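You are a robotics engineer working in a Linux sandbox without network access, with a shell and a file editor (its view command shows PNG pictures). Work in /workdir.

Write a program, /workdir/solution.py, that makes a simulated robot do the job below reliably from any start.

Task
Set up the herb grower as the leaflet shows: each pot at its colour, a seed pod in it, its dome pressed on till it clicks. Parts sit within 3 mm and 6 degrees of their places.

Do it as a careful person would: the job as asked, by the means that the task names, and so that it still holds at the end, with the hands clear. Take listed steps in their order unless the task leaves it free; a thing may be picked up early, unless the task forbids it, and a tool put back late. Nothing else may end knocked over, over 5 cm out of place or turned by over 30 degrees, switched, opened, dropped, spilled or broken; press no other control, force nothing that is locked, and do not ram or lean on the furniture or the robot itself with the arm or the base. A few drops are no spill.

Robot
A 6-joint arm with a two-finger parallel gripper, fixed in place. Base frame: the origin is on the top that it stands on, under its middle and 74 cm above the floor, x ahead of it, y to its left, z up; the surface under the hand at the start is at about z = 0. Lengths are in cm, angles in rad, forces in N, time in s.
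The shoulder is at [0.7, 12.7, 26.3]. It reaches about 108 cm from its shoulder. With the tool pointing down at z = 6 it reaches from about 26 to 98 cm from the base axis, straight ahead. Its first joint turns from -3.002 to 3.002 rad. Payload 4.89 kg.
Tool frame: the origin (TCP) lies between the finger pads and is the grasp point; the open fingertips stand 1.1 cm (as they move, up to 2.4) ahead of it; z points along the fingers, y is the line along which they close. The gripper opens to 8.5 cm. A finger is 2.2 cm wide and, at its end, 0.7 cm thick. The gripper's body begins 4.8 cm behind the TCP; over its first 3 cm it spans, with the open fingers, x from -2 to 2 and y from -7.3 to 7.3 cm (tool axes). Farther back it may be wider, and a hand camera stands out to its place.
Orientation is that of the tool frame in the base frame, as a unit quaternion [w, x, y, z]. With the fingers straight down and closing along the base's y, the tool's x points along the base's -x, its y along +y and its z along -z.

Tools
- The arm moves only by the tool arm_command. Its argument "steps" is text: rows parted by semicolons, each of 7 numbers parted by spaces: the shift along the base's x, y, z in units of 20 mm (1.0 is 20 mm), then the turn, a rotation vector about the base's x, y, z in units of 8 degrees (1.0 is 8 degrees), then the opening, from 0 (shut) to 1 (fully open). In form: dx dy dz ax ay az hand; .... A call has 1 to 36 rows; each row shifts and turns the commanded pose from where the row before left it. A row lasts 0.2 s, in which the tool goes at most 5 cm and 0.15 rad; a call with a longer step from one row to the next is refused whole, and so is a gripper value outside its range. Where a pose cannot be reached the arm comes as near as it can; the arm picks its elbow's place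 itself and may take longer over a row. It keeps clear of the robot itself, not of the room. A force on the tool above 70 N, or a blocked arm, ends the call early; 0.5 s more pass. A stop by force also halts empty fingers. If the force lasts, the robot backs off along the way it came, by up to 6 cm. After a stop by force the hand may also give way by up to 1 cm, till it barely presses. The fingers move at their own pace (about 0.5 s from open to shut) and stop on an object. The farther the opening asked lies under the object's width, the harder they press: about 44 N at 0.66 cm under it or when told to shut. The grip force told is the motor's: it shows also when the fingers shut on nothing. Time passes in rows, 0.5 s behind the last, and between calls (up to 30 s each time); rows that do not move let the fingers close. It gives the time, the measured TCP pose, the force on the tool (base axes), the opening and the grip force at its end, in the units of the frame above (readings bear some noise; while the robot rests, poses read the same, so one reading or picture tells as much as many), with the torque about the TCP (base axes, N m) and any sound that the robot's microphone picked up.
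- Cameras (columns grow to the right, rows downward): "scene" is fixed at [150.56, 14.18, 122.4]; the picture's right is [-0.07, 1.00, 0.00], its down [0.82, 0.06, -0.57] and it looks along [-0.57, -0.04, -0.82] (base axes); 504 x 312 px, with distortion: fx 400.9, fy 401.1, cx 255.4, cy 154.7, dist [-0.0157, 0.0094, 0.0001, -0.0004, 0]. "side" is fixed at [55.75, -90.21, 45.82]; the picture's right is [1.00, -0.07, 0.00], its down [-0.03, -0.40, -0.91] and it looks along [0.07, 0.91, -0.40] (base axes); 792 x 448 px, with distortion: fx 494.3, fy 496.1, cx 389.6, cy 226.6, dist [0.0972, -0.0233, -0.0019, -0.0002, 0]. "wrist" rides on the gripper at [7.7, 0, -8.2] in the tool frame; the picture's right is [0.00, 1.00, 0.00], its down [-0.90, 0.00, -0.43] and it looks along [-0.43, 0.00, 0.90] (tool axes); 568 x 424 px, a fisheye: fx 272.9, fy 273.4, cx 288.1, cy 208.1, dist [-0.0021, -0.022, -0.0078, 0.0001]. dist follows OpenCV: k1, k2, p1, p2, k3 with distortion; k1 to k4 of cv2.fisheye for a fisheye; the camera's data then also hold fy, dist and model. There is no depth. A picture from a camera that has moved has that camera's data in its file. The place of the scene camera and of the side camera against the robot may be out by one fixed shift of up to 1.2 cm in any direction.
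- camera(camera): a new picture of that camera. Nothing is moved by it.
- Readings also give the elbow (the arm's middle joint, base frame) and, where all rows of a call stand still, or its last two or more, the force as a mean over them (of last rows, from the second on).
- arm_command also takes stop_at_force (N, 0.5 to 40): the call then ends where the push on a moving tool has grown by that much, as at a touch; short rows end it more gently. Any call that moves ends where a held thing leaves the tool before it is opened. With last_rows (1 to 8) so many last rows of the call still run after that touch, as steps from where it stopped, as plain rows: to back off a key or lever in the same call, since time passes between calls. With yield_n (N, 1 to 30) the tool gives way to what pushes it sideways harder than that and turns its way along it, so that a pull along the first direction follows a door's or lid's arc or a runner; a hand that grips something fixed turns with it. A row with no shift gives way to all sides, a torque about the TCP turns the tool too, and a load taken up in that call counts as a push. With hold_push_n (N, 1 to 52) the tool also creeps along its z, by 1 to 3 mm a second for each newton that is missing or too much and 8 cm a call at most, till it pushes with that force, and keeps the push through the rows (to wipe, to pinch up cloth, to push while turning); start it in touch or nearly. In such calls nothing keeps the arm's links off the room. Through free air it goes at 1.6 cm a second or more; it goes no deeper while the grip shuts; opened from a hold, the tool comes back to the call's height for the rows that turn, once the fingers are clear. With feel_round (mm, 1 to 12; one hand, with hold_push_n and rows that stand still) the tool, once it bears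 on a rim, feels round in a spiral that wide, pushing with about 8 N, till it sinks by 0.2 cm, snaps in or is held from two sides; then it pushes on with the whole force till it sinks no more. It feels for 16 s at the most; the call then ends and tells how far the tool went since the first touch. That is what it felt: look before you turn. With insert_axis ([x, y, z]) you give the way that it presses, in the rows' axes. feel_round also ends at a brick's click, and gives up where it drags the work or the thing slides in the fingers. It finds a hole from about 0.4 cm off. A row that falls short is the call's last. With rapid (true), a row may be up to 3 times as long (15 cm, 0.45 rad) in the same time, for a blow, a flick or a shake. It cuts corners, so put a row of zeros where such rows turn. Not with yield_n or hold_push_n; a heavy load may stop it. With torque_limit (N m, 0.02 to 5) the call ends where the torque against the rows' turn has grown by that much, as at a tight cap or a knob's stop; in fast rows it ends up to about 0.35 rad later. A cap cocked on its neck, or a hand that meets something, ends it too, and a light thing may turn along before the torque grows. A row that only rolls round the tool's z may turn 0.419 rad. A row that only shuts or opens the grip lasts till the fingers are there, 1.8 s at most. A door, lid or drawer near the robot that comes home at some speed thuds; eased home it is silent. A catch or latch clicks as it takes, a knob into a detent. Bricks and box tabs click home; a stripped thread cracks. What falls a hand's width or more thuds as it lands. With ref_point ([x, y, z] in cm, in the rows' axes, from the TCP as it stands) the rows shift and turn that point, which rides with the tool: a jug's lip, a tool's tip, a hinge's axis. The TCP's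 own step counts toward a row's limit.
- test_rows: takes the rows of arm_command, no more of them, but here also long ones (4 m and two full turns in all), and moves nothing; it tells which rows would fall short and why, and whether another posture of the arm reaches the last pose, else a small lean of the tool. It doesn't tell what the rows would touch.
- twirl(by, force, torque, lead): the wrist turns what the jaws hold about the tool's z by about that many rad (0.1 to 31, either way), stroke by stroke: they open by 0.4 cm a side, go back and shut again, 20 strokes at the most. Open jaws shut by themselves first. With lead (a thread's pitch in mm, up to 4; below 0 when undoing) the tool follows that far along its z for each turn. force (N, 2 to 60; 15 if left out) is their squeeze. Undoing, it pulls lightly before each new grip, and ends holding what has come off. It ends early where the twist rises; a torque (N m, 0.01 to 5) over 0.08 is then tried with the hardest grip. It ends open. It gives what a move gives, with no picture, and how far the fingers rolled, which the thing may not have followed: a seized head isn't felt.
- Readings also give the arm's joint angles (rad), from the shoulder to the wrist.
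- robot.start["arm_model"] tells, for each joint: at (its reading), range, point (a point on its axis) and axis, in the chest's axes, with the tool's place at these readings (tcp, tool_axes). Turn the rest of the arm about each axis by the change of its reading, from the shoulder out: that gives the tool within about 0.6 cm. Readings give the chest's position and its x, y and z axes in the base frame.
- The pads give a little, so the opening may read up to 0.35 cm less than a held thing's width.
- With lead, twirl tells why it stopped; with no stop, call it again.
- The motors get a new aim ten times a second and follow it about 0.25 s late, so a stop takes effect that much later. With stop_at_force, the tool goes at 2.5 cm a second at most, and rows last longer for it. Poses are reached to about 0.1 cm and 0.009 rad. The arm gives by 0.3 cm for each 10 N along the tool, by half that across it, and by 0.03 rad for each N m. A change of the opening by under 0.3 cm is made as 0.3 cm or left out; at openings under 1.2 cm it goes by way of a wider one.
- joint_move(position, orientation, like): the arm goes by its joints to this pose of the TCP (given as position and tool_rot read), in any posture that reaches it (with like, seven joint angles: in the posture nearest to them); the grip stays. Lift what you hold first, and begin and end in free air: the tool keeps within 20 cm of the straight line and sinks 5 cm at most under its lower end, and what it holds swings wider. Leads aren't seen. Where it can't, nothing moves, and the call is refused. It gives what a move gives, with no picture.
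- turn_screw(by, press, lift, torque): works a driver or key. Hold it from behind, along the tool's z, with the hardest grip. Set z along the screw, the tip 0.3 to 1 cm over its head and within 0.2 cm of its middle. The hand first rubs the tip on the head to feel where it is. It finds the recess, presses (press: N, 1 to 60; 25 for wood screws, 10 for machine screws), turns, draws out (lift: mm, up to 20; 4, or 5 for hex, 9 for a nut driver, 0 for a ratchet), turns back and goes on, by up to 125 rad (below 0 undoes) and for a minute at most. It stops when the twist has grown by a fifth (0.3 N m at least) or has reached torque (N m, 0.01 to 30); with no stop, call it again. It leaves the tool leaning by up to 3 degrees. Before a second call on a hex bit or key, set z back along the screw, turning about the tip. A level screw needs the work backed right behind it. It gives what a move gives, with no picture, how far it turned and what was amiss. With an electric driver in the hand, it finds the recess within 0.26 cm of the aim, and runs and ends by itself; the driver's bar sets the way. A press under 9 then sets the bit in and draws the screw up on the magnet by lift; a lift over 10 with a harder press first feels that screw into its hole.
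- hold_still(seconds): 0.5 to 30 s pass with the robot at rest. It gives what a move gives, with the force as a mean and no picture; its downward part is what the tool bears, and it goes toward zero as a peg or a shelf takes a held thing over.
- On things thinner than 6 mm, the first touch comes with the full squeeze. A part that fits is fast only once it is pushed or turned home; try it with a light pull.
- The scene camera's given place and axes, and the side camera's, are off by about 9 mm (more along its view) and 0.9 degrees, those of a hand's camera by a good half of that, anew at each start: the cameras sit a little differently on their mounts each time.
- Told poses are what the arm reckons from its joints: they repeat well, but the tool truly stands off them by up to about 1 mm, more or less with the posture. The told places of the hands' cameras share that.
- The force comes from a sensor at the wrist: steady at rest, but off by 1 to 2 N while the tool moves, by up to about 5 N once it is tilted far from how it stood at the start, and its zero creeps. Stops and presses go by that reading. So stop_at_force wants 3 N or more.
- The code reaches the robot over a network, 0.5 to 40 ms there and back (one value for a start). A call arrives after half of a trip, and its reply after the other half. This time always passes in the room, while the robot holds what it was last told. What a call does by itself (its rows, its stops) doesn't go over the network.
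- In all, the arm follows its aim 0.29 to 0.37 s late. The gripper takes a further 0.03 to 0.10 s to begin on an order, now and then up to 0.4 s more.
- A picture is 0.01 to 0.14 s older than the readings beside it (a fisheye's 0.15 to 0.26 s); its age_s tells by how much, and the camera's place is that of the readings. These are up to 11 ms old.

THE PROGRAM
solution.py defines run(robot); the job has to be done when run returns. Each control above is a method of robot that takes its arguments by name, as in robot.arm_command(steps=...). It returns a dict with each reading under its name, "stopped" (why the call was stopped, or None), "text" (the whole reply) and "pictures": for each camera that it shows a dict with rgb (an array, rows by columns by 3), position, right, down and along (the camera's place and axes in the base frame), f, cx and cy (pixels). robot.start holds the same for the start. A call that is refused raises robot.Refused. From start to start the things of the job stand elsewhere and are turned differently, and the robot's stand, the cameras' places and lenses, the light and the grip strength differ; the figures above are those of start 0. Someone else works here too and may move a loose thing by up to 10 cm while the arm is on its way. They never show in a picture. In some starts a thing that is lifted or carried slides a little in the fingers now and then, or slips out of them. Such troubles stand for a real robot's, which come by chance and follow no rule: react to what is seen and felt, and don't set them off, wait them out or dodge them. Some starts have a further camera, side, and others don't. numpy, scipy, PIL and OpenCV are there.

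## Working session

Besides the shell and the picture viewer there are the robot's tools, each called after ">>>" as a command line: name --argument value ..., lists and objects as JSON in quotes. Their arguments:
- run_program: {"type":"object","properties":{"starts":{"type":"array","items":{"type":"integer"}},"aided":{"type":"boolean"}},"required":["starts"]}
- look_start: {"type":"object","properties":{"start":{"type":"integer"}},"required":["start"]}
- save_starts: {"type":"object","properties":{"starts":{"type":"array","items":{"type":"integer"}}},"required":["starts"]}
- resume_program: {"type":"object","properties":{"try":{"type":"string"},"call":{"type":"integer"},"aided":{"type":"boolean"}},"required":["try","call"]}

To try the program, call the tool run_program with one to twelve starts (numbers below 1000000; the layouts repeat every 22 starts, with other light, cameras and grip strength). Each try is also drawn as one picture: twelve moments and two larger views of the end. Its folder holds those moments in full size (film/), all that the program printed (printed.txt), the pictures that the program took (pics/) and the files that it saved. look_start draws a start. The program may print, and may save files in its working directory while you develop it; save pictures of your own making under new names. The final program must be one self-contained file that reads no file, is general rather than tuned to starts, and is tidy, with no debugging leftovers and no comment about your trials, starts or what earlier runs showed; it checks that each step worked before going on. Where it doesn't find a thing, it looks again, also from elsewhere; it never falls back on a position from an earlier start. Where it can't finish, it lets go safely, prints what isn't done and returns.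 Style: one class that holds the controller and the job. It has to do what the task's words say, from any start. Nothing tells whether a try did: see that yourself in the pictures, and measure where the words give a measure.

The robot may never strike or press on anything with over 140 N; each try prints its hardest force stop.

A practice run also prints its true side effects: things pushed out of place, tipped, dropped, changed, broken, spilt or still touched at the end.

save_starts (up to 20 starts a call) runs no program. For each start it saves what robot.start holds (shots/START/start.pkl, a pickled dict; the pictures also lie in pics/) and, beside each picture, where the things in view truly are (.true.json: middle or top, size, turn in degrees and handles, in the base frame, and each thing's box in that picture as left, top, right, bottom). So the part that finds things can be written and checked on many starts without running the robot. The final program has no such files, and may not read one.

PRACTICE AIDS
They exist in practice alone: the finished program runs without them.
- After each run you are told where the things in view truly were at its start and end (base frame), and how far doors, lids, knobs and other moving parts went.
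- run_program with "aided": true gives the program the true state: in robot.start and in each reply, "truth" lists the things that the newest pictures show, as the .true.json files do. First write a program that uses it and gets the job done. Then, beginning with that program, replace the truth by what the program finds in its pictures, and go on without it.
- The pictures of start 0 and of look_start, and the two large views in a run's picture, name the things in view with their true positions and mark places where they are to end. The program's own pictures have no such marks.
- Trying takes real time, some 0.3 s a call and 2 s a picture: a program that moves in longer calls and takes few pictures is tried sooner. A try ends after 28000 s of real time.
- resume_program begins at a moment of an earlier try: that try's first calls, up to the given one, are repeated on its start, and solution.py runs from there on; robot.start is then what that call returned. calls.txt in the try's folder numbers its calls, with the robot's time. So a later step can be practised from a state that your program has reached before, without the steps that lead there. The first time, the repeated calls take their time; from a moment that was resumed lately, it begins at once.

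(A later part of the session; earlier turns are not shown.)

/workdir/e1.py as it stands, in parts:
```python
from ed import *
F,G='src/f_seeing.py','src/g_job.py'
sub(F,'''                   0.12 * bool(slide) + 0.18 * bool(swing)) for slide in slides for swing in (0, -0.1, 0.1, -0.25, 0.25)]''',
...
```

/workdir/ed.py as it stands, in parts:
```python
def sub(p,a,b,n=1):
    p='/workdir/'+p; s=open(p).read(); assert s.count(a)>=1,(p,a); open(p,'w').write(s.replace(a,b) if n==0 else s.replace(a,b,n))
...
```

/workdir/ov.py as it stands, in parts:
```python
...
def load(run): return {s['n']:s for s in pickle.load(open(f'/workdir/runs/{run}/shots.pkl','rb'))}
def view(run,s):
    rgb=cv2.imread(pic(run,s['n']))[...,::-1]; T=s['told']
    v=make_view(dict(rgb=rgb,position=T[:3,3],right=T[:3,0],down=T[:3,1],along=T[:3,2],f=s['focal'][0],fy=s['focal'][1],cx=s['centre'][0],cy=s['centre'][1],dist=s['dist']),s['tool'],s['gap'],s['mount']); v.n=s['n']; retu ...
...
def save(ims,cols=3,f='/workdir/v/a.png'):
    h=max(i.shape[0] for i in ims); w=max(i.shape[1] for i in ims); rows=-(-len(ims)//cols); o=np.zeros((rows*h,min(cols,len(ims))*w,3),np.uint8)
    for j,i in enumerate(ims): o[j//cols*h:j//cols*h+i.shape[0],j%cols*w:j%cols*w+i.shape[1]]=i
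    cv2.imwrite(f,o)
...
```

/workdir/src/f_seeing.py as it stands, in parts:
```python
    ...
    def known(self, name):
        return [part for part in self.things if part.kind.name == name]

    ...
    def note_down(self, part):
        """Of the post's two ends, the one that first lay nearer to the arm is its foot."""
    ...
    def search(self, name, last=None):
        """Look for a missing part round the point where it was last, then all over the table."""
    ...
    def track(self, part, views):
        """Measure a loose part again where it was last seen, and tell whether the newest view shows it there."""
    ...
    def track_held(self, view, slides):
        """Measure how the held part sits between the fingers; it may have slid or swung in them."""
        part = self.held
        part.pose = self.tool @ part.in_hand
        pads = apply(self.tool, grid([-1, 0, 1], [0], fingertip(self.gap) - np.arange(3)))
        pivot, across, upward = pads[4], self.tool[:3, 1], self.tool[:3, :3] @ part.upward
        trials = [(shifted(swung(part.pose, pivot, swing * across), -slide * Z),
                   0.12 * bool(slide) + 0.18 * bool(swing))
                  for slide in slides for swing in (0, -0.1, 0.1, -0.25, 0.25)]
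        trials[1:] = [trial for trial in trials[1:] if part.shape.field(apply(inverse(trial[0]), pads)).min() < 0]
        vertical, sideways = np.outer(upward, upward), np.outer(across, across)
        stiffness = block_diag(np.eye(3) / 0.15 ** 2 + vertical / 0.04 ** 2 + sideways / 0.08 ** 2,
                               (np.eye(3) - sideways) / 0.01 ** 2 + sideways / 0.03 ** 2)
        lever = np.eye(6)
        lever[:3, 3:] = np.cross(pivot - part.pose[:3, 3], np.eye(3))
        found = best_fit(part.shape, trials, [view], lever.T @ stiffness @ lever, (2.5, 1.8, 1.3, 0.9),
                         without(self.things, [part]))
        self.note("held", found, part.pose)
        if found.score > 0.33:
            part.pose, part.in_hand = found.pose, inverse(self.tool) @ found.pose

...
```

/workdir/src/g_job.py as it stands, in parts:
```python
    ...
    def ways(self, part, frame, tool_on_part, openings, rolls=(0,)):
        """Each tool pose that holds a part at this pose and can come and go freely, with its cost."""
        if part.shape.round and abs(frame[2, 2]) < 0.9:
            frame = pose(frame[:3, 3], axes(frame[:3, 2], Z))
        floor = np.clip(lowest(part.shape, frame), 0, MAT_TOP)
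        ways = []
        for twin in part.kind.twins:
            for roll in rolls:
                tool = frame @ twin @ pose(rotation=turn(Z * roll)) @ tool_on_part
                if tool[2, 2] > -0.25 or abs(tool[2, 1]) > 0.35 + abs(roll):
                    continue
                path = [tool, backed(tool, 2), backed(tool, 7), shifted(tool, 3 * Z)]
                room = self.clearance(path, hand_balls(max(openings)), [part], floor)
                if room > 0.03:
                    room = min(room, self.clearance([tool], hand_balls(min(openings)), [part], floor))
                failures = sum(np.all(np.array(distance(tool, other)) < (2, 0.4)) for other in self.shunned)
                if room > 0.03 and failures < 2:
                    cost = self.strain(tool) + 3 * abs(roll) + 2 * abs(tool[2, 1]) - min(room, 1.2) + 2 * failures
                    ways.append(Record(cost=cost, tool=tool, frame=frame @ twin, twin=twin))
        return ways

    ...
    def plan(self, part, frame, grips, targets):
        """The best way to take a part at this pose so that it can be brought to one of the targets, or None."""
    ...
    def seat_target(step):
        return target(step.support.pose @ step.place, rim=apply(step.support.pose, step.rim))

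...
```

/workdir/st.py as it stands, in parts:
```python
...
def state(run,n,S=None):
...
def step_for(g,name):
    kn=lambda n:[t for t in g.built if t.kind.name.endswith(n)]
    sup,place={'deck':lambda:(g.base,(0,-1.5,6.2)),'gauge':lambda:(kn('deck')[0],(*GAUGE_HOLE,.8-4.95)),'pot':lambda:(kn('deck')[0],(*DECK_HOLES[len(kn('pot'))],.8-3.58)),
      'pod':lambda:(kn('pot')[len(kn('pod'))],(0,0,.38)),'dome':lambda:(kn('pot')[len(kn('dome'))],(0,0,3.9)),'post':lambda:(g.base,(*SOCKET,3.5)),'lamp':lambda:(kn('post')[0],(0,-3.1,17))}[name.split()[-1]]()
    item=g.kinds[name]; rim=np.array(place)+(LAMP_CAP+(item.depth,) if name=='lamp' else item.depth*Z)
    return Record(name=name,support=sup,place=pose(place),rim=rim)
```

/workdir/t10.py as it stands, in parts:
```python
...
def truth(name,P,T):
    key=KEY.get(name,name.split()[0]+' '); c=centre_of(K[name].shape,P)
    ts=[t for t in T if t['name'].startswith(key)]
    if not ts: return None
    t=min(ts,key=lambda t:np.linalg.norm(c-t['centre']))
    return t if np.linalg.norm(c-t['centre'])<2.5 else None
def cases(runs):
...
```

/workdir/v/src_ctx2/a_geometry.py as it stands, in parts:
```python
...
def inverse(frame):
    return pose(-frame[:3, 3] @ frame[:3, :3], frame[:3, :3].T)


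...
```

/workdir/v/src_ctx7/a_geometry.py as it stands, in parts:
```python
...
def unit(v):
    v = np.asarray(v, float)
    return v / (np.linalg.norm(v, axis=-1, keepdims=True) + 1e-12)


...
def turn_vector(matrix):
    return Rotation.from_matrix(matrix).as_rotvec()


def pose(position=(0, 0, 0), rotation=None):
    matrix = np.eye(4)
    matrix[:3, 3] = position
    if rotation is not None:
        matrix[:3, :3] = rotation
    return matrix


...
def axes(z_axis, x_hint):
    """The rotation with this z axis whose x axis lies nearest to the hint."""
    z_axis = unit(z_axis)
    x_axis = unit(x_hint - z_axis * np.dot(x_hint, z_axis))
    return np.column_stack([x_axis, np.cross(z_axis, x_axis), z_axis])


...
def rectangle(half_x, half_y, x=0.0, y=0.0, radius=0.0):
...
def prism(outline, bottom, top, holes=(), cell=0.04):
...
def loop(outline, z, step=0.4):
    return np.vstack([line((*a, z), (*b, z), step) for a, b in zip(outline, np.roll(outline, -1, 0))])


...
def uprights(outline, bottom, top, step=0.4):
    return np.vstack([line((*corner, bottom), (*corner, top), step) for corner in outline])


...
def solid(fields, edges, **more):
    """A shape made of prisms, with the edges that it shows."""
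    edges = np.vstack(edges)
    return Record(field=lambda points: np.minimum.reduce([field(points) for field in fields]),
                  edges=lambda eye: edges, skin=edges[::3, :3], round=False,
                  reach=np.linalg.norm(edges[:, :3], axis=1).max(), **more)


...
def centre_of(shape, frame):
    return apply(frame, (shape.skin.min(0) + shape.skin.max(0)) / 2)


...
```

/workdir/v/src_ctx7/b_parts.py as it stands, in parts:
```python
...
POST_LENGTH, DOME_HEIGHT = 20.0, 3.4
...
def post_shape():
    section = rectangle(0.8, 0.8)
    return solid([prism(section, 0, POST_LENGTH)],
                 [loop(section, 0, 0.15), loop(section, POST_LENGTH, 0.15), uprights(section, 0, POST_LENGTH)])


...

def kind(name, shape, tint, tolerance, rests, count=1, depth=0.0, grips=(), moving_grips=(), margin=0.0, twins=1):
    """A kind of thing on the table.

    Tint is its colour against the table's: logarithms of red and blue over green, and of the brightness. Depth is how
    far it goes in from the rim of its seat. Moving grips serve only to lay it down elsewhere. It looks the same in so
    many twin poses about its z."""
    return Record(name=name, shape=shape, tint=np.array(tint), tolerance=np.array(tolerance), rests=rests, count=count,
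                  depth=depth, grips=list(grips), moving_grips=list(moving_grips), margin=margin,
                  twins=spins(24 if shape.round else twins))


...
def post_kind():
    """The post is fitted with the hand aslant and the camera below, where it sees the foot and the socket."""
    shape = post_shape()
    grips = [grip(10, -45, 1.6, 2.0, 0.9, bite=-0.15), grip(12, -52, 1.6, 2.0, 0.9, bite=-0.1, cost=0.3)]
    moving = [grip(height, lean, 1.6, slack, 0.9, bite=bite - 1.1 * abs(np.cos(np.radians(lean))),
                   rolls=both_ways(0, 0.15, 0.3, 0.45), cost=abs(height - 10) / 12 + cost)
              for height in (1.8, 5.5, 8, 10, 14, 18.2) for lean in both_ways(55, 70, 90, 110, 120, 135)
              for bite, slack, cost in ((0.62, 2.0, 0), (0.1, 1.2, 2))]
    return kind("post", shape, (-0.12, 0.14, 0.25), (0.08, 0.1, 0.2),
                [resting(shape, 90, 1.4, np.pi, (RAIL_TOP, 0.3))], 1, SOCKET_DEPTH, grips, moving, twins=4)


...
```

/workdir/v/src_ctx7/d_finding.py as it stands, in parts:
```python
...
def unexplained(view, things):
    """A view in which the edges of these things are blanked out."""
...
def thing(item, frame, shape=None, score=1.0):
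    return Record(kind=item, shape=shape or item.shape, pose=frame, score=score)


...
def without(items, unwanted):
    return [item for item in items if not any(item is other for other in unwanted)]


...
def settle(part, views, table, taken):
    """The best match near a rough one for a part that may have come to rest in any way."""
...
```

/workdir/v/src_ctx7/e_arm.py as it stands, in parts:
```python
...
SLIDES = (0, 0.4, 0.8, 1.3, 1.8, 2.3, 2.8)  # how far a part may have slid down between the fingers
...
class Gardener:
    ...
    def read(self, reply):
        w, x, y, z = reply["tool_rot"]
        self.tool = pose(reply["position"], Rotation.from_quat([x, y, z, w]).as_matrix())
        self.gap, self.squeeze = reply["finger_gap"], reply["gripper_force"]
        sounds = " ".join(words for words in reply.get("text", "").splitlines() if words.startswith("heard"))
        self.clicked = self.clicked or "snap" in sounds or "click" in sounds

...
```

View /workdir/v/a.png

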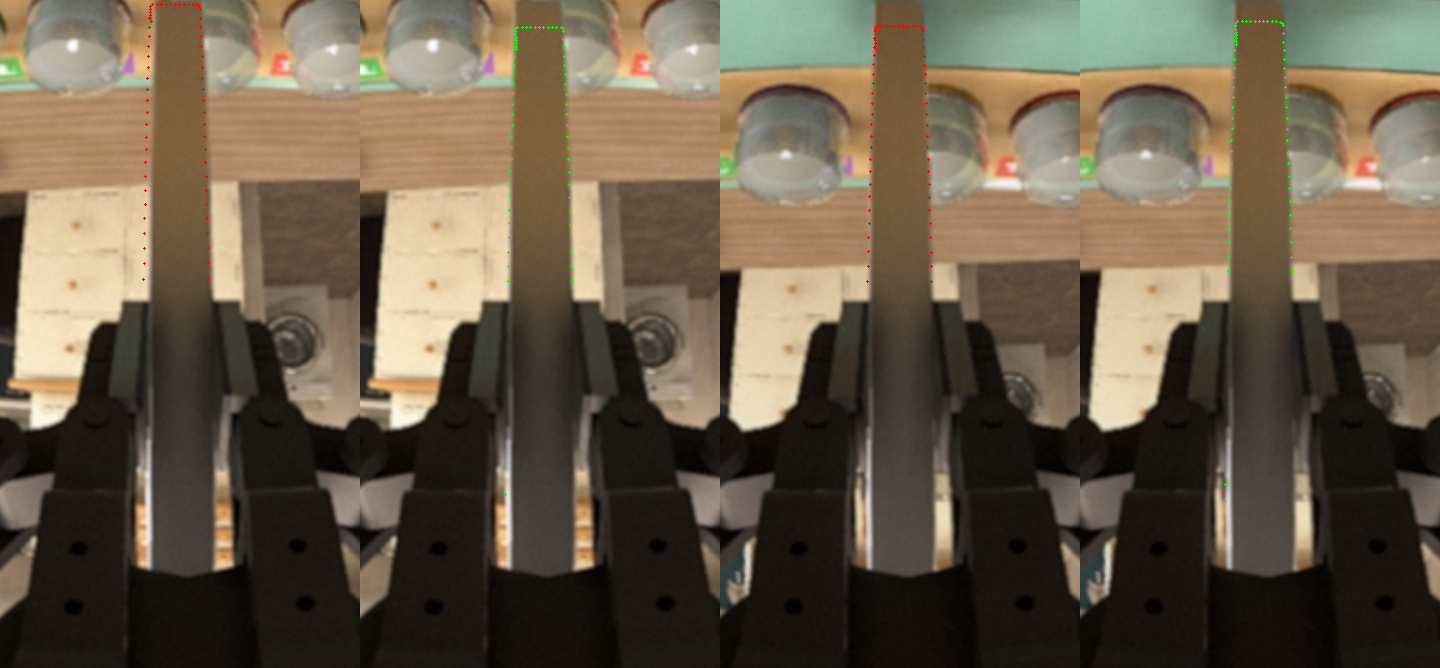

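```bash
cd /workdir && cat > t51.py <<'E'
from st import *
ims=[]
for run,n,box in (('025_start454',102,(220,120,360,330)),('025_start454',103,(220,60,360,270)),('025_start454',104,(220,60,360,270)),('025_start454',105,(220,60,360,270))):
    S=load(run); v=view(run,S[n]); im=cv2.resize(v.rgb[box[1]:box[3],box[0]:box[2],::-1],None,fx=3,fy=3,interpolation=cv2.INTER_CUBIC); ims.append(im)
save(ims,4)
E
python3 t51.py; for r in $(ls runs | grep -E '^02[2345]_'); do awk -v r=$r '/>> install post/{p=1} />> install lamp/{p=0} p&&/>> insert/{k=0} p&&/note held/{k++; if(k<=2){a=$5" "$8" | prior "$13; getline; match($0,/TRUE.*err[^]]*\]/); if(k==1) printf "%s %s %s", r, a, substr($0,RSTART+22,RLENGTH-22); else printf " || %s", substr($0,RSTART+22,RLENGTH-22)}} p&&/note height/&&k==2{printf " h%s\n",$5}' runs/$r/log.txt; done | sed -E 's/<[0-9.-]+//; s/  +/ /g' | cut -c1-170
```

```text
022_start353 fit0.66 tilt0.2 | prior tilt0.1 y49.0 t1 err[0.04 0.05 0.23] || y49.0 t1 err[0.02 0.06 0.19] h3.68
022_start356 fit0.57 tilt1.1 | prior tilt0.1 y-65.0 t0 err[-0.02 0.04 0.16] || y-65.0 t1 err[0.00 -0.02 0.10] h3.63
022_start360 fit0.81 tilt0.6 | prior tilt0.4 y40.0 t1 err[0.06 0.01 0.06] || y40.0 t1 err[0.07 0.01 0.08] h0.09
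022_start362 fit0.57 tilt0.8 | prior tilt0.3 y-45.0 t1 err[0.04 -0.05 0.07] || y-45.0 t0 err[0.08 -0.02 0.01] h0.05
022_start363 fit0.56 tilt0.2 | prior tilt0.2 y45.0 t1 err[0.00 0.01 0.24] || y45.0 t1 err[0.02 0.05 0.17] h3.70
022_start364 fit0.70 tilt0.3 | prior tilt0.4 y43.0 t1 err[0.13 -0.03 0.12] || y42.0 t1 err[0.19 0.01 0.09] h4.11
022_start364 fit0.55 tilt0.4 | prior tilt0.4 y42.0 t2 err[-0.04 0.27 3.56] || y42.0 t2 err[0.02 0.22 3.56] h7.05
022_start366 fit0.61 tilt0.5 | prior tilt0.4 y40.0 t0 err[0.05 -0.02 0.04] || y41.0 t1 err[0.01 -0.03 0.06] h0.06
022_start369 fit0.72 tilt0.2 | prior tilt0.0 y41.0 t0 err[0.08 0.06 0.14] || y40.0 t0 err[0.06 0.06 0.09] h0.07
022_start371 fit0.70 tilt0.5 | prior tilt0.3 y140.0 t0 err[0.02 0.05 0.06] || y140.0 t0 err[0.02 0.04 0.07] h0.05
022_start373 fit0.63 tilt5.7 | prior tilt0.2 y41.0 t0 err[0.10 -0.01 0.23] || y41.0 t5 err[0.09 0.01 -1.13] h2.47
023_start365 fit0.54 tilt1.2 | prior tilt0.5 y45.0 t1 err[0.09 0.04 0.10] || y45.0 t1 err[0.12 0.10 0.12] h0.09
023_start368 fit0.64 tilt0.4 | prior tilt0.2 y-30.0 t0 err[0.02 -0.00 -0.00] || y-30.0 t1 err[0.09 0.04 0.04] h0.01
023_start400 fit0.64 tilt0.3 | prior tilt0.2 y116.0 t1 err[-0.14 -0.08 0.19] || y116.0 t1 err[-0.13 -0.08 0.19] h3.72
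023_start401 fit0.67 tilt0.4 | prior tilt0.2 y113.0 t0 err[0.01 0.08 0.10]023_start401 fit0.64<50.29 tilt0.2 | prior tilt0.4 y41.0 t0 err[0.11 0.05 0.09] || y41.0 t0 err[
023_start402 fit0.48 tilt0.3 | prior tilt0.3 y43.0 t1 err[0.09 0.07 0.32] || y44.0 t1 err[0.04 0.09 0.23] h3.71
023_start403 fit0.68 tilt0.4 | prior tilt0.2 y52.0 t1 err[-0.05 0.05 0.01] || y52.0 t1 err[0.01 0.01 -0.01] h0.01
023_start404 fit0.82 tilt0.4 | prior tilt0.3 y39.0 t0 err[0.09 -0.01 0.10] || y39.0 t0 err[0.09 -0.06 0.02] h0.06
023_start406 fit0.70 tilt0.5 | prior tilt0.1 y45.0 t0 err[-0.00 0.02 0.03] || y45.0 t0 err[0.02 -0.02 -0.06] h-0.01
023_start407 fit0.58 tilt0.5 | prior tilt0.3 y45.0 t1 err[0.04 -0.03 0.12] || y45.0 t0 err[0.12 0.01 0.06] h0.09
023_start408 fit0.63 tilt0.7 | prior tilt0.4 y43.0 t0 err[0.08 0.04 0.09] || y43.0 t0 err[0.03 0.06 0.01] h0.21
023_start410 fit0.76 tilt0.7 | prior tilt0.2 y41.0 t0 err[0.06 -0.06 0.04] || y41.0 t1 err[-0.00 -0.00 0.01] h0.02
024_start418 fit0.69 tilt0.5 | prior tilt0.1 y45.0 t0 err[0.11 0.02 0.10] || y46.0 t1 err[0.04 -0.02 0.06] h0.11
024_start419 fit0.82 tilt1.1 | prior tilt0.6 y49.0 t1 err[0.02 -0.05 0.06] || y49.0 t1 err[-0.06 -0.03 0.08] h0.06
024_start422 fit0.77 tilt0.7 | prior tilt0.2 y116.0 t0 err[0.04 0.04 0.01] || y116.0 t1 err[0.12 0.05 -0.02] h0.04
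024_start425 fit0.64 tilt0.3 | prior tilt0.4 y51.0 t1 err[0.12 -0.01 0.01] || y51.0 t1 err[0.13 0.03 0.00] h0.03
024_start427 fit0.71 tilt0.6 | prior tilt0.3 y58.0 t0 err[0.05 -0.05 0.09] || y58.0 t1 err[0.02 -0.06 -0.02] h3.38
024_start431 fit0.65 tilt0.5 | prior tilt0.4 y45.0 t0 err[0.08 -0.07 -0.09] || y45.0 t0 err[0.10 0.03 -0.08] h3.36
024_start435 fit0.51 tilt0.7 | prior tilt0.5 y41.0 t0 err[0.01 -0.00 0.28] || y41.0 t1 err[-0.02 0.02 0.23] h3.67
024_start436 fit0.68 tilt0.5 | prior tilt0.2 y47.0 t0 err[0.11 -0.10 0.09] || y47.0 t1 err[0.05 -0.02 0.05] h0.07
024_start437 fit0.68 tilt0.8 | prior tilt0.3 y50.0 t0 err[0.03 -0.04 0.16] || y50.0 t0 err[0.06 0.02 0.11] h0.08
025_start442 fit0.62 tilt0.7 | prior tilt0.5 y45.0 t0 err[0.05 0.05 0.15] || y45.0 t1 err[0.13 0.03 0.13] h0.12
025_start443 fit0.52 tilt0.5 | prior tilt0.2 y148.0 t0 err[0.07 0.12 0.06] || y148.0 t1 err[0.03 0.06 0.06] h0.12
025_start445 fit0.68 tilt0.4 | prior tilt0.4 y41.0 t1 err[0.10 0.03 0.08] || y41.0 t0 err[0.17 0.00 0.10] h0.10
025_start446 fit0.67 tilt0.3 | prior tilt0.1 y43.0 t0 err[0.12 -0.07 0.19] || y43.0 t1 err[0.16 -0.01 0.14] h0.19
025_start448 fit0.70 tilt0.3 | prior tilt0.2 y-141.0 t0 err[-0.03 -0.16 0.08] || y-141.0 t0 err[-0.04 -0.10 0.07] h3.37
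025_start450 fit0.51 tilt0.6 | prior tilt0.1 y45.0 t0 err[-0.00 -0.06 0.14] || y44.0 t1 err[0.07 -0.01 0.08] h3.45
025_start451 fit0.58 tilt0.5 | prior tilt0.3 y45.0 t0 err[0.04 0.00 0.23] || y46.0 t1 err[0.03 -0.01 0.28] h3.76
025_start452 fit0.53 tilt0.2 | prior tilt0.1 y42.0 t0 err[-0.01 0.06 0.03] || y42.0 t0 err[0.02 0.03 -0.00] h0.02
025_start454 fit0.69 tilt5.8 | prior tilt0.2 y40.0 t0 err[0.13 -0.06 0.33] || y40.0 t6 err[0.19 -0.07 0.22] h3.77
025_start454 fit0.64 tilt0.2 | prior tilt0.2 y41.0 t7 err[0.26 -0.07 0.02] || y41.0 t6 err[0.16 -0.12 0.07] h3.53
025_start454 fit0.68 tilt5.7 | prior tilt0.5 y40.0 t0 err[0.18 -0.06 0.31] || y40.0 t5 err[0.13 -0.05 0.31] h3.76
025_start454 fit0.68 tilt0.2 | prior tilt0.1 y41.0 t6 err[0.23 -0.02 -0.01] || y41.0 t6 err[0.23 -0.04 -1.81] h1.70
025_start455 fit0.73 tilt0.7 | prior tilt0.2 y41.0 t0 err[0.01 -0.05 0.04] || y42.0 t1 err[0.03 -0.07 -0.02] h0.03
025_start456 fit0.74 tilt0.7 | prior tilt0.3 y60.0 t0 err[0.09 0.00 0.12] || y60.0 t1 err[0.08 0.06 0.06] h3.60
025_start460 fit0.65 tilt0.2 | prior tilt0.3 y44.0 t0 err[-0.03 0.02 0.00] || y44.0 t0 err[0.01 0.02 0.04] h0.04
```

View /workdir/v/a.png

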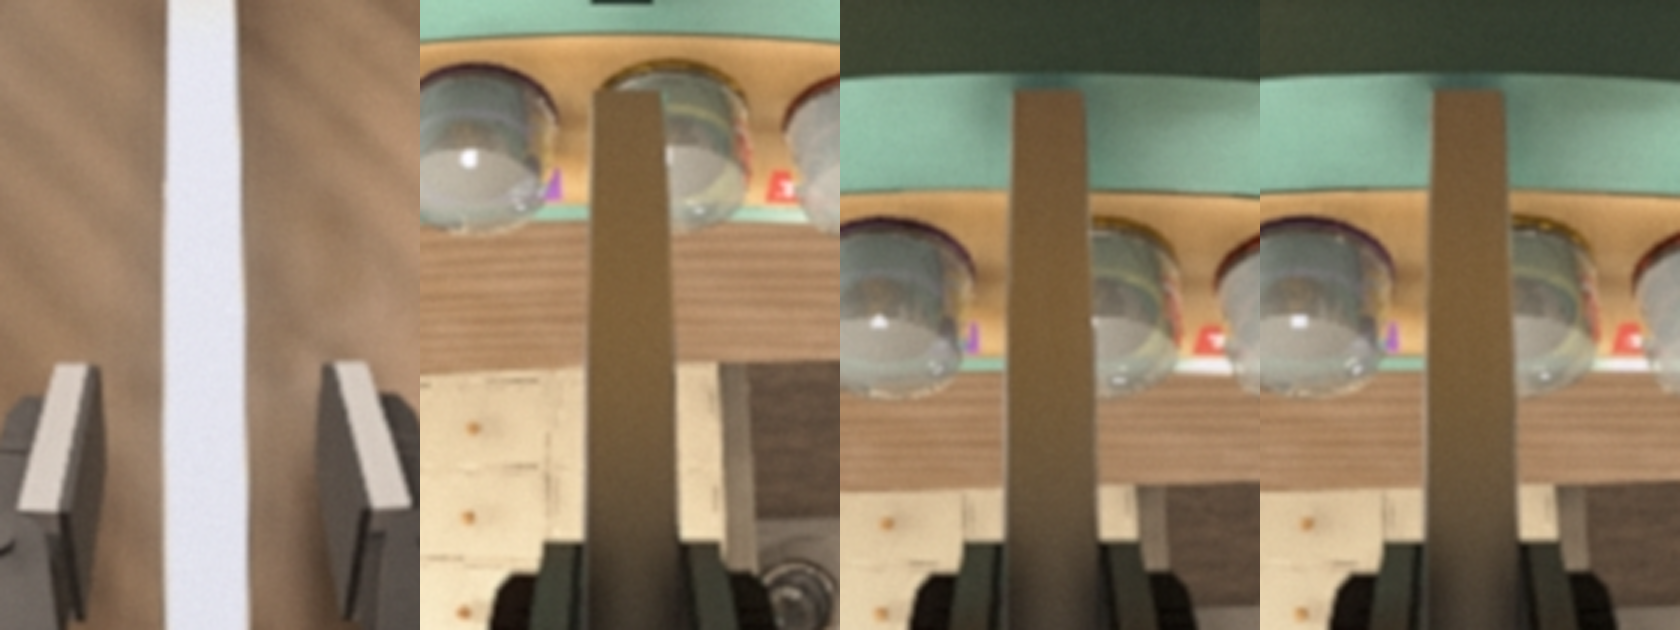

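```bash
cd /workdir && cat off.py | head -30; python3 - <<'E'
from ed import *
sub('src/b_parts.py','''def kind(name, shape, tint, tolerance, rests, count=1, depth=0.0, grips=(), moving_grips=(), margin=0.0, twins=1):''',
'''def kind(name, shape, tint, tolerance, rests, count=1, depth=0.0, grips=(), moving_grips=(), margin=0.0, twins=1,
         swing=0.03):''')
sub('src/b_parts.py','''    many twin poses about its z."""''','''    many twin poses about its z. Swing is how far it commonly turns between the pads."""''')
sub('src/b_parts.py','''moving_grips=list(moving_grips), margin=margin,
''','''moving_grips=list(moving_grips), margin=margin, swing=swing,
''')
sub('src/b_parts.py','''grips, moving, twins=4)''','''grips, moving, twins=4,
                swing=0.004)''')
sub('src/f_seeing.py','''for slide in slides for swing in (0, -0.1, 0.1, -0.25, 0.25)]''','''for slide in slides for swing in part.kind.swing * np.array([0, -3.3, 3.3, -8.3, 8.3])]''')
sub('src/f_seeing.py','''sideways / 0.03 ** 2)''','''sideways / part.kind.swing ** 2)''')
E
cat > t52.py <<'E'
"""offline: post in hand, first two looks, for several swing slacks"""
from st import *
import glob,sys
res={}
for run in sorted(p[5:] for p in glob.glob('runs/02[2345]_*'))[int(sys.argv[1])::2]:
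    S=load(run)
    for _,n,s,first,k in cases([run]):
        if s['held'][0]!='post' or k!=1 or n+1 not in S or not S[n+1]['held']: continue
        if abs((s['tool']@first)[2,2])<.99: continue
        g=state(run,n,S); part=g.known('post')[0]; g.held=part; out=[]
        for swing,half in ((.03,.8),(.004,.8),(.004,.76),(.01,.76)):
            part.kind.swing=swing; part.in_hand=first
            hold=min(part.kind.grips,key=lambda h:np.linalg.norm(inverse(h.pose)-first)); part.upward=(np.array([[0,0,1],[0,1,0],[-1,0,0.]])@hold.pose[:3,:3])[2]
            sec=rectangle(.8,half); part.shape=solid([prism(sec,0,20)],[loop(sec,0,.15),loop(sec,20,.15),uprights(sec,0,20)])
            for m in (n,n+1):
                g.tool,g.gap=S[m]['tool'],S[m]['gap']; g.track_held(view(run,S[m]),SLIDES)
            t=truth('post',part.pose,S[m]['truth'])
            if not t: continue
            back=unit(g.tool[:3,2]*(1,1,0)); e=centre_of(part.shape,part.pose)-t['centre']
            turned=turn_vector(part.in_hand[:3,:3]@first[:3,:3].T)[1]
            out.append('z%5.2f sw%5.1f'%(e[2],np.degrees(turned)))
        print(run[2:],n,' | '.join(out),flush=True)
E
python3 t52.py 0 > v/t52a.txt 2>&1 & python3 t52.py 1 > v/t52b.txt 2>&1; wait; cat v/t52a.txt v/t52b.txt | sort
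```

```text
import glob,json,sys,pickle,time
exec(compile(''.join(open(f).read() for f in sorted(glob.glob('/workdir/src/*.py'))),'/workdir/solution.py','exec'))
from mont import mont
from truth import truth
def survey(i,mount=np.eye(4)):
    d=glob.glob(f'/workdir/runs/009_start{i}/survey.pkl')+glob.glob(f'/workdir/runs/010_start{i}/survey.pkl')
    return [make_view(o['pic'],o['tool'],o['gap'],mount) for o in pickle.load(open(d[0],'rb'))]
def gardener(i):
    g=Gardener(Record(start=pickle.load(open(f'/workdir/shots/{i}/start.pkl','rb'))))
    g.things=[thing(g.kinds[n],p) for n,p in pickle.load(open(f'/workdir/v/found{i}.pkl','rb')) if n!='heap']
    g.base=g.things[0]; g.built=[g.base]; g.mount=np.load(f'/workdir/v/mount{i}.npy'); g.overview=survey(i,g.mount); g.table=table_tint(g.overview)
    g.things+=heaps(g.overview,g.table,g.things); p=g.known('post')[0]; g.things=without(g.things,[p]); g.note_down(p)
    feet = np.vstack([apply(part.pose, part.shape.skin) for part in g.things])
    g.outline = cv2.convexHull(np.float32(feet[feet[:, 2] < 3, :2]))[:, 0]
    return g
2_start353 222 z 0.19 sw  0.2 | z 0.17 sw  0.0 | z 0.18 sw  0.0 | z 0.20 sw  0.2
2_start356 164 z 0.10 sw  1.1 | z-1.13 sw  0.0 | z 0.18 sw  0.0 | z 0.17 sw  0.1
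2_start360 126 z 0.08 sw  0.4 | z 0.02 sw  0.0 | z 0.03 sw  0.1 | z 0.05 sw  0.2
2_start362 324 z 0.01 sw -0.4 | z 0.07 sw -0.0 | z 0.08 sw -0.0 | z 0.08 sw -0.0
2_start363 186 z 0.17 sw  0.8 | z 0.22 sw -0.0 | z 0.24 sw  0.0 | z 0.23 sw  0.1
2_start364 247 z 0.09 sw  0.4 | z 0.04 sw  0.0 | z 0.05 sw  0.0 | z 0.06 sw  0.2
2_start366 150 z 0.06 sw  0.4 | z-0.02 sw  0.1 | z-0.01 sw  0.1 | z 0.03 sw  0.3
2_start369 230 z 0.09 sw  0.0 | z 0.08 sw  0.0 | z 0.10 sw  0.0 | z 0.11 sw  0.1
2_start371 204 z 0.07 sw  0.2 | z 0.04 sw  0.0 | z 0.05 sw  0.0 | z 0.08 sw  0.2
2_start373 185 z-1.13 sw -5.6 | z 0.03 sw  0.0 | z 0.03 sw  0.0 | z 0.04 sw  0.1
3_start365 112 z 0.12 sw  0.8 | z 0.15 sw  0.0 | z 0.15 sw  0.0 | z 0.07 sw  0.4
3_start368 110 z 0.04 sw  0.5 | z-0.01 sw  0.0 | z-0.01 sw  0.1 | z 0.03 sw  0.3
3_start400 102 z 0.19 sw  0.2 | z 0.17 sw  0.0 | z 0.17 sw  0.0 | z 0.19 sw  0.1
3_start401 112 z-0.64 sw -1.1 | z-1.71 sw  0.0 | z 0.15 sw  0.0 | z 0.15 sw  0.0
3_start402 102 z 0.23 sw  0.5 | z 0.18 sw  0.0 | z 0.18 sw  0.1 | z 0.21 sw  0.2
3_start403 116 z-0.01 sw -0.1 | z 0.00 sw -0.0 | z 0.02 sw  0.0 | z 0.03 sw  0.1
3_start404 104 z 0.02 sw -0.3 | z 0.08 sw -0.0 | z 0.09 sw  0.0 | z 0.09 sw  0.0
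3_start406 109 z-0.06 sw -0.1 | z-0.04 sw -0.0 | z-0.03 sw  0.0 | z-0.02 sw  0.0
3_start407 109 z 0.06 sw -0.3 | z 0.10 sw -0.0 | z 0.11 sw -0.0 | z 0.11 sw -0.0
3_start408 117 z 0.01 sw  0.1 | z 0.00 sw  0.0 | z 0.01 sw  0.0 | z 0.03 sw  0.1
3_start410 102 z 0.01 sw  0.6 | z-0.06 sw  0.0 | z-0.05 sw  0.1 | z-0.01 sw  0.4
4_start418 112 z 0.06 sw  0.6 | z 0.12 sw -0.0 | z 0.11 sw  0.0 | z 0.03 sw  0.4
4_start419 110 z 0.08 sw  0.5 | z 0.00 sw  0.0 | z 0.01 sw  0.1 | z 0.04 sw  0.3
4_start422 106 z-0.02 sw  0.8 | z 0.05 sw  0.0 | z 0.05 sw  0.0 | z 0.04 sw  0.2
4_start425 107 z 0.00 sw  0.2 | z-0.02 sw  0.0 | z-0.01 sw  0.0 | z 0.02 sw  0.2
4_start427 111 z-0.02 sw  0.1 | z-0.03 sw  0.0 | z-0.02 sw  0.0 | z-0.00 sw  0.2
4_start431 102 z-0.08 sw  0.7 | z-0.16 sw  0.1 | z-0.17 sw  0.1 | z-0.14 sw  0.3
4_start435 120 z 0.23 sw  1.0 | z 0.26 sw  0.0 | z 0.26 sw  0.0 | z 0.25 sw  0.0
4_start436 102 z 0.05 sw  0.6 | z 0.09 sw -0.0 | z 0.09 sw  0.0 | z 0.03 sw  0.4
4_start437 118 z 0.11 sw  0.6 | z 0.11 sw  0.0 | z 0.05 sw  0.1 | z 0.08 sw  0.3
5_start442 112 z 0.13 sw  0.8 | z 0.16 sw  0.0 | z 0.17 sw  0.0 | z 0.08 sw  0.4
5_start443 94 z 0.06 sw  0.6 | z 0.00 sw  0.0 | z 0.01 sw  0.1 | z 0.03 sw  0.3
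5_start445 104 z 0.10 sw  0.2 | z 0.08 sw  0.0 | z 0.09 sw  0.0 | z 0.12 sw  0.2
5_start446 94 z 0.14 sw  0.3 | z 0.10 sw  0.0 | z 0.11 sw  0.1 | z 0.13 sw  0.2
5_start448 114 z 0.07 sw -0.2 | z 0.10 sw -0.0 | z 0.12 sw  0.0 | z 0.13 sw  0.1
5_start450 102 z 0.08 sw -0.0 | z 0.08 sw -0.0 | z 0.09 sw  0.0 | z 0.10 sw  0.1
5_start451 94 z 0.28 sw  1.0 | z 0.34 sw -0.0 | z 0.35 sw  0.0 | z 0.32 sw  0.1
5_start452 122 z-0.00 sw  0.5 | z-0.05 sw  0.0 | z-0.05 sw  0.0 | z-0.04 sw  0.2
5_start454 103 z 0.22 sw -5.6 | z 0.12 sw -0.0 | z 0.14 sw  0.0 | z 0.14 sw  0.0
5_start454 161 z 0.31 sw -5.8 | z 0.12 sw  0.0 | z 0.12 sw  0.0 | z 0.14 sw  0.2
5_start455 101 z-0.02 sw  0.8 | z-0.00 sw  0.0 | z 0.02 sw  0.0 | z-0.07 sw  0.4
5_start456 102 z 0.06 sw  0.5 | z-0.01 sw  0.0 | z 0.00 sw  0.1 | z 0.05 sw  0.4
5_start460 102 z 0.04 sw -0.6 | z 0.11 sw -0.0 | z 0.12 sw -0.0 | z 0.11 sw -0.1
```

```bash
cd /workdir && python3 - <<'E'
from ed import *
sub('src/b_parts.py','''    section = rectangle(0.8, 0.8)
    return solid([prism(section, 0, POST_LENGTH)],
                 [loop(section, 0, 0.15), loop(section, POST_LENGTH, 0.15), uprights(section, 0, POST_LENGTH)])''',
'''    """The post's long edges are bevelled."""
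    end, bevels = rectangle(0.8, 0.8), rectangle(0.76, 0.76)
    return solid([prism(bevels, 0, POST_LENGTH)],
                 [loop(end, 0, 0.15), loop(end, POST_LENGTH, 0.15), uprights(bevels, 0, POST_LENGTH)])''')
sub('src/b_parts.py','swing=0.004','swing=0.008')
sub('src/g_job.py','''        if part.shape.round and abs(frame[2, 2]) < 0.9:
            frame = pose(frame[:3, 3], axes(frame[:3, 2], Z))
''','''        if len(part.kind.twins) > 1 and abs(frame[2, 2]) < 0.9:
            frame = pose(frame[:3, 3], axes(frame[:3, 2], Z))
''')
E
python3 - <<'E'
import re
s=open('/workdir/t52.py').read()
s=s.replace("((.03,.8),(.004,.8),(.004,.76),(.01,.76))","((.008,0),)")
s=re.sub(r"            sec=rect.*\n","",s)
open('/workdir/t52.py','w').write(s)
E
cat > t53.py <<'E'
"""offline: re-run settle+track on logged post re-findings; is there a direct plan?"""
from st import *
import sys,re,glob
for run in sorted(p[5:] for p in glob.glob('runs/02[45]_*'))[int(sys.argv[1])::2]:
    S=load(run); k=0
    for l in open(f'runs/{run}/log.txt'):
        mm=re.search(r' c(\d+) +spot post \(.*-> True',l)
        if not mm or k>=2: continue
        k+=1
        call=int(mm.group(1)); ns=[n for n in sorted(S) if S[n]['call']<=call][-3:]
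        if ns[-1]+1 not in S: continue
        g=state(run,ns[-1]+1,S); old=g.known('post')[0]; g.things=without(g.things,[old])
        vs=[unexplained(view(run,S[n]),g.things) for n in ns]
        t=truth('post',old.pose,S[ns[-1]]['truth'])
        flat=pose(old.pose[:3,3],axes(old.pose[:3,2],Z))
        part=settle(thing(old.kind,flat),vs,g.table,g.things); r0=min(np.abs(part.pose[2,:2])); sc=part.score
        g.track(part,vs); g.post_axis=old.pose[:3,2]; g.note_down(part)
        p=g.plan(part,part.pose,part.kind.grips,[g.seat_target(step_for(g,'post'))])
        print(run[2:],ns[-1],'score %.2f roll %.2f -> %.2f'%(sc,r0,min(np.abs(part.pose[2,:2]))),(centre_of(part.shape,part.pose)-t['centre']).round(2),'plan',p and round(p.cost,1),flush=True)
E
(python3 t52.py 0; python3 t53.py 0) > v/t52a.txt 2>&1 & (python3 t52.py 1; python3 t53.py 1) > v/t52b.txt 2>&1; wait; cat v/t52a.txt v/t52b.txt | grep -v score | sort | awk '{printf "%s %s %s %s %s; ", substr($1,8),$3,$4,$5,$6}'; echo; cat v/t52a.txt v/t52b.txt | grep score | sort
```

```text
353 z 0.20 sw 0.1; 356 z 0.18 sw 0.0; 360 z 0.05 sw 0.2; 362 z 0.08 sw -0.0; 363 z 0.22 sw 0.1; 364 z 0.06 sw 0.1; 366 z 0.02 sw 0.2; 369 z 0.11 sw 0.1; 371 z 0.07 sw 0.2; 373 z 0.02 sw 0.1; 365 z 0.13 sw 0.1; 368 z 0.02 sw 0.2; 400 z 0.19 sw 0.1; 401 z 0.15 sw -0.0; 402 z 0.19 sw 0.2; 403 z 0.03 sw 0.1; 404 z 0.09 sw 0.0; 406 z-0.03 sw 0.0 ; 407 z 0.11 sw -0.0; 408 z 0.02 sw 0.1; 410 z-0.03 sw 0.3 ; 418 z 0.02 sw 0.3; 419 z 0.03 sw 0.2; 422 z 0.06 sw 0.1; 425 z 0.01 sw 0.2; 427 z-0.00 sw 0.1 ; 431 z-0.15 sw 0.3 ; 435 z 0.25 sw 0.0; 436 z 0.04 sw 0.3; 437 z 0.08 sw 0.2; 442 z 0.08 sw 0.2; 443 z 0.03 sw 0.2; 445 z 0.11 sw 0.2; 446 z 0.12 sw 0.2; 448 z 0.13 sw 0.1; 450 z 0.09 sw 0.0; 451 z 0.34 sw 0.0; 452 z-0.05 sw 0.1 ; 454 z 0.12 sw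 0.0; 454 z 0.12 sw 0.1; 455 z-0.06 sw 0.2 ; 456 z 0.03 sw 0.3; 460 z 0.11 sw -0.1; 
4_start418 101 score 0.77 roll 0.00 -> 0.00 [-0.03 -0.05 -0.04] plan 0.3
4_start418 109 score 0.83 roll 0.00 -> 0.00 [-0.05 -0.08 -0.11] plan 0.3
4_start419 107 score 0.82 roll 0.03 -> 0.00 [-0.06 -0.12 -0.02] plan 0.5
4_start421 91 score 0.80 roll 0.01 -> 0.00 [ 0.13 -0.11  0.01] plan 0.5
4_start421 99 score 0.79 roll 0.01 -> 0.00 [ 0.11 -0.04 -0.01] plan 0.5
4_start422 101 score 0.81 roll 0.03 -> 0.00 [-0.01 -0.08 -0.02] plan 0.3
4_start422 93 score 0.76 roll 0.00 -> 0.00 [-0.08 -0.14 -0.02] plan 0.3
4_start425 104 score 0.81 roll 0.01 -> 0.00 [-0.05  0.02 -0.05] plan 0.3
4_start425 96 score 0.79 roll 0.01 -> 0.00 [-0.11  0.02 -0.05] plan 0.3
4_start426 100 score 0.81 roll 0.02 -> 0.00 [-0.03  0.06 -0.06] plan 0.3
4_start426 108 score 0.75 roll 0.00 -> 0.00 [ 0.02  0.01 -0.01] plan 0.3
4_start427 100 score 0.74 roll 0.00 -> 0.00 [ 0.01  0.   -0.05] plan 0.3
4_start427 108 score 0.84 roll 0.00 -> 0.00 [ 0.03 -0.05 -0.07] plan 0.3
4_start431 99 score 0.86 roll 0.02 -> 0.00 [-0.12  0.03 -0.08] plan 0.6
4_start434 103 score 0.67 roll 0.00 -> 0.00 [-0.04 -0.03 -0.04] plan 0.3
4_start434 111 score 0.68 roll 0.00 -> 0.00 [-0.07 -0.12 -0.04] plan 0.3
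4_start435 107 score 0.73 roll 0.04 -> 0.00 [ 0.   -0.02 -0.03] plan 0.3
4_start435 117 score 0.81 roll 0.00 -> 0.00 [-0.01 -0.05 -0.04] plan 0.3
4_start436 99 score 0.74 roll 0.00 -> 0.00 [ 0.02 -0.02 -0.05] plan 0.3
4_start437 107 score 0.79 roll 0.00 -> 0.00 [-0.07 -0.04 -0.05] plan 0.3
4_start437 115 score 0.83 roll 0.01 -> 0.00 [-0.01  0.02 -0.05] plan 0.3
5_start442 109 score 0.81 roll 0.00 -> 0.00 [ 0.03  0.09 -0.06] plan 0.5
5_start443 91 score 0.70 roll 0.00 -> 0.00 [-0.09  0.   -0.03] plan 0.5
5_start445 101 score 0.78 roll 0.00 -> 0.00 [ 0.02 -0.01 -0.08] plan 0.4
5_start446 91 score 0.80 roll 0.05 -> 0.00 [ 0.03 -0.03  0.  ] plan 0.4
5_start448 103 score 0.77 roll 0.01 -> 0.00 [-0.08 -0.11 -0.02] plan 0.3
5_start448 111 score 0.68 roll 0.00 -> 0.00 [-0.11 -0.16 -0.03] plan 0.3
5_start450 99 score 0.65 roll 0.00 -> 0.00 [ 0.07 -0.03 -0.05] plan 0.3
5_start451 91 score 0.82 roll 0.00 -> 0.00 [-0.03  0.   -0.06] plan 0.5
5_start452 119 score 0.76 roll 0.00 -> 0.00 [-0.13  0.02 -0.07] plan 0.6
5_start454 100 score 0.73 roll 0.00 -> 0.00 [-0.    0.06 -0.05] plan 0.6
5_start454 92 score 0.58 roll 0.01 -> 0.00 [ 0.    0.02 -0.02] plan 0.6
5_start455 98 score 0.75 roll 0.01 -> 0.00 [-0.15  0.05 -0.02] plan 0.3
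5_start456 99 score 0.63 roll 0.00 -> 0.00 [-0.01 -0.02 -0.02] plan 0.3
5_start460 99 score 0.78 roll 0.00 -> 0.00 [-0.03  0.06 -0.02] plan 0.3
```

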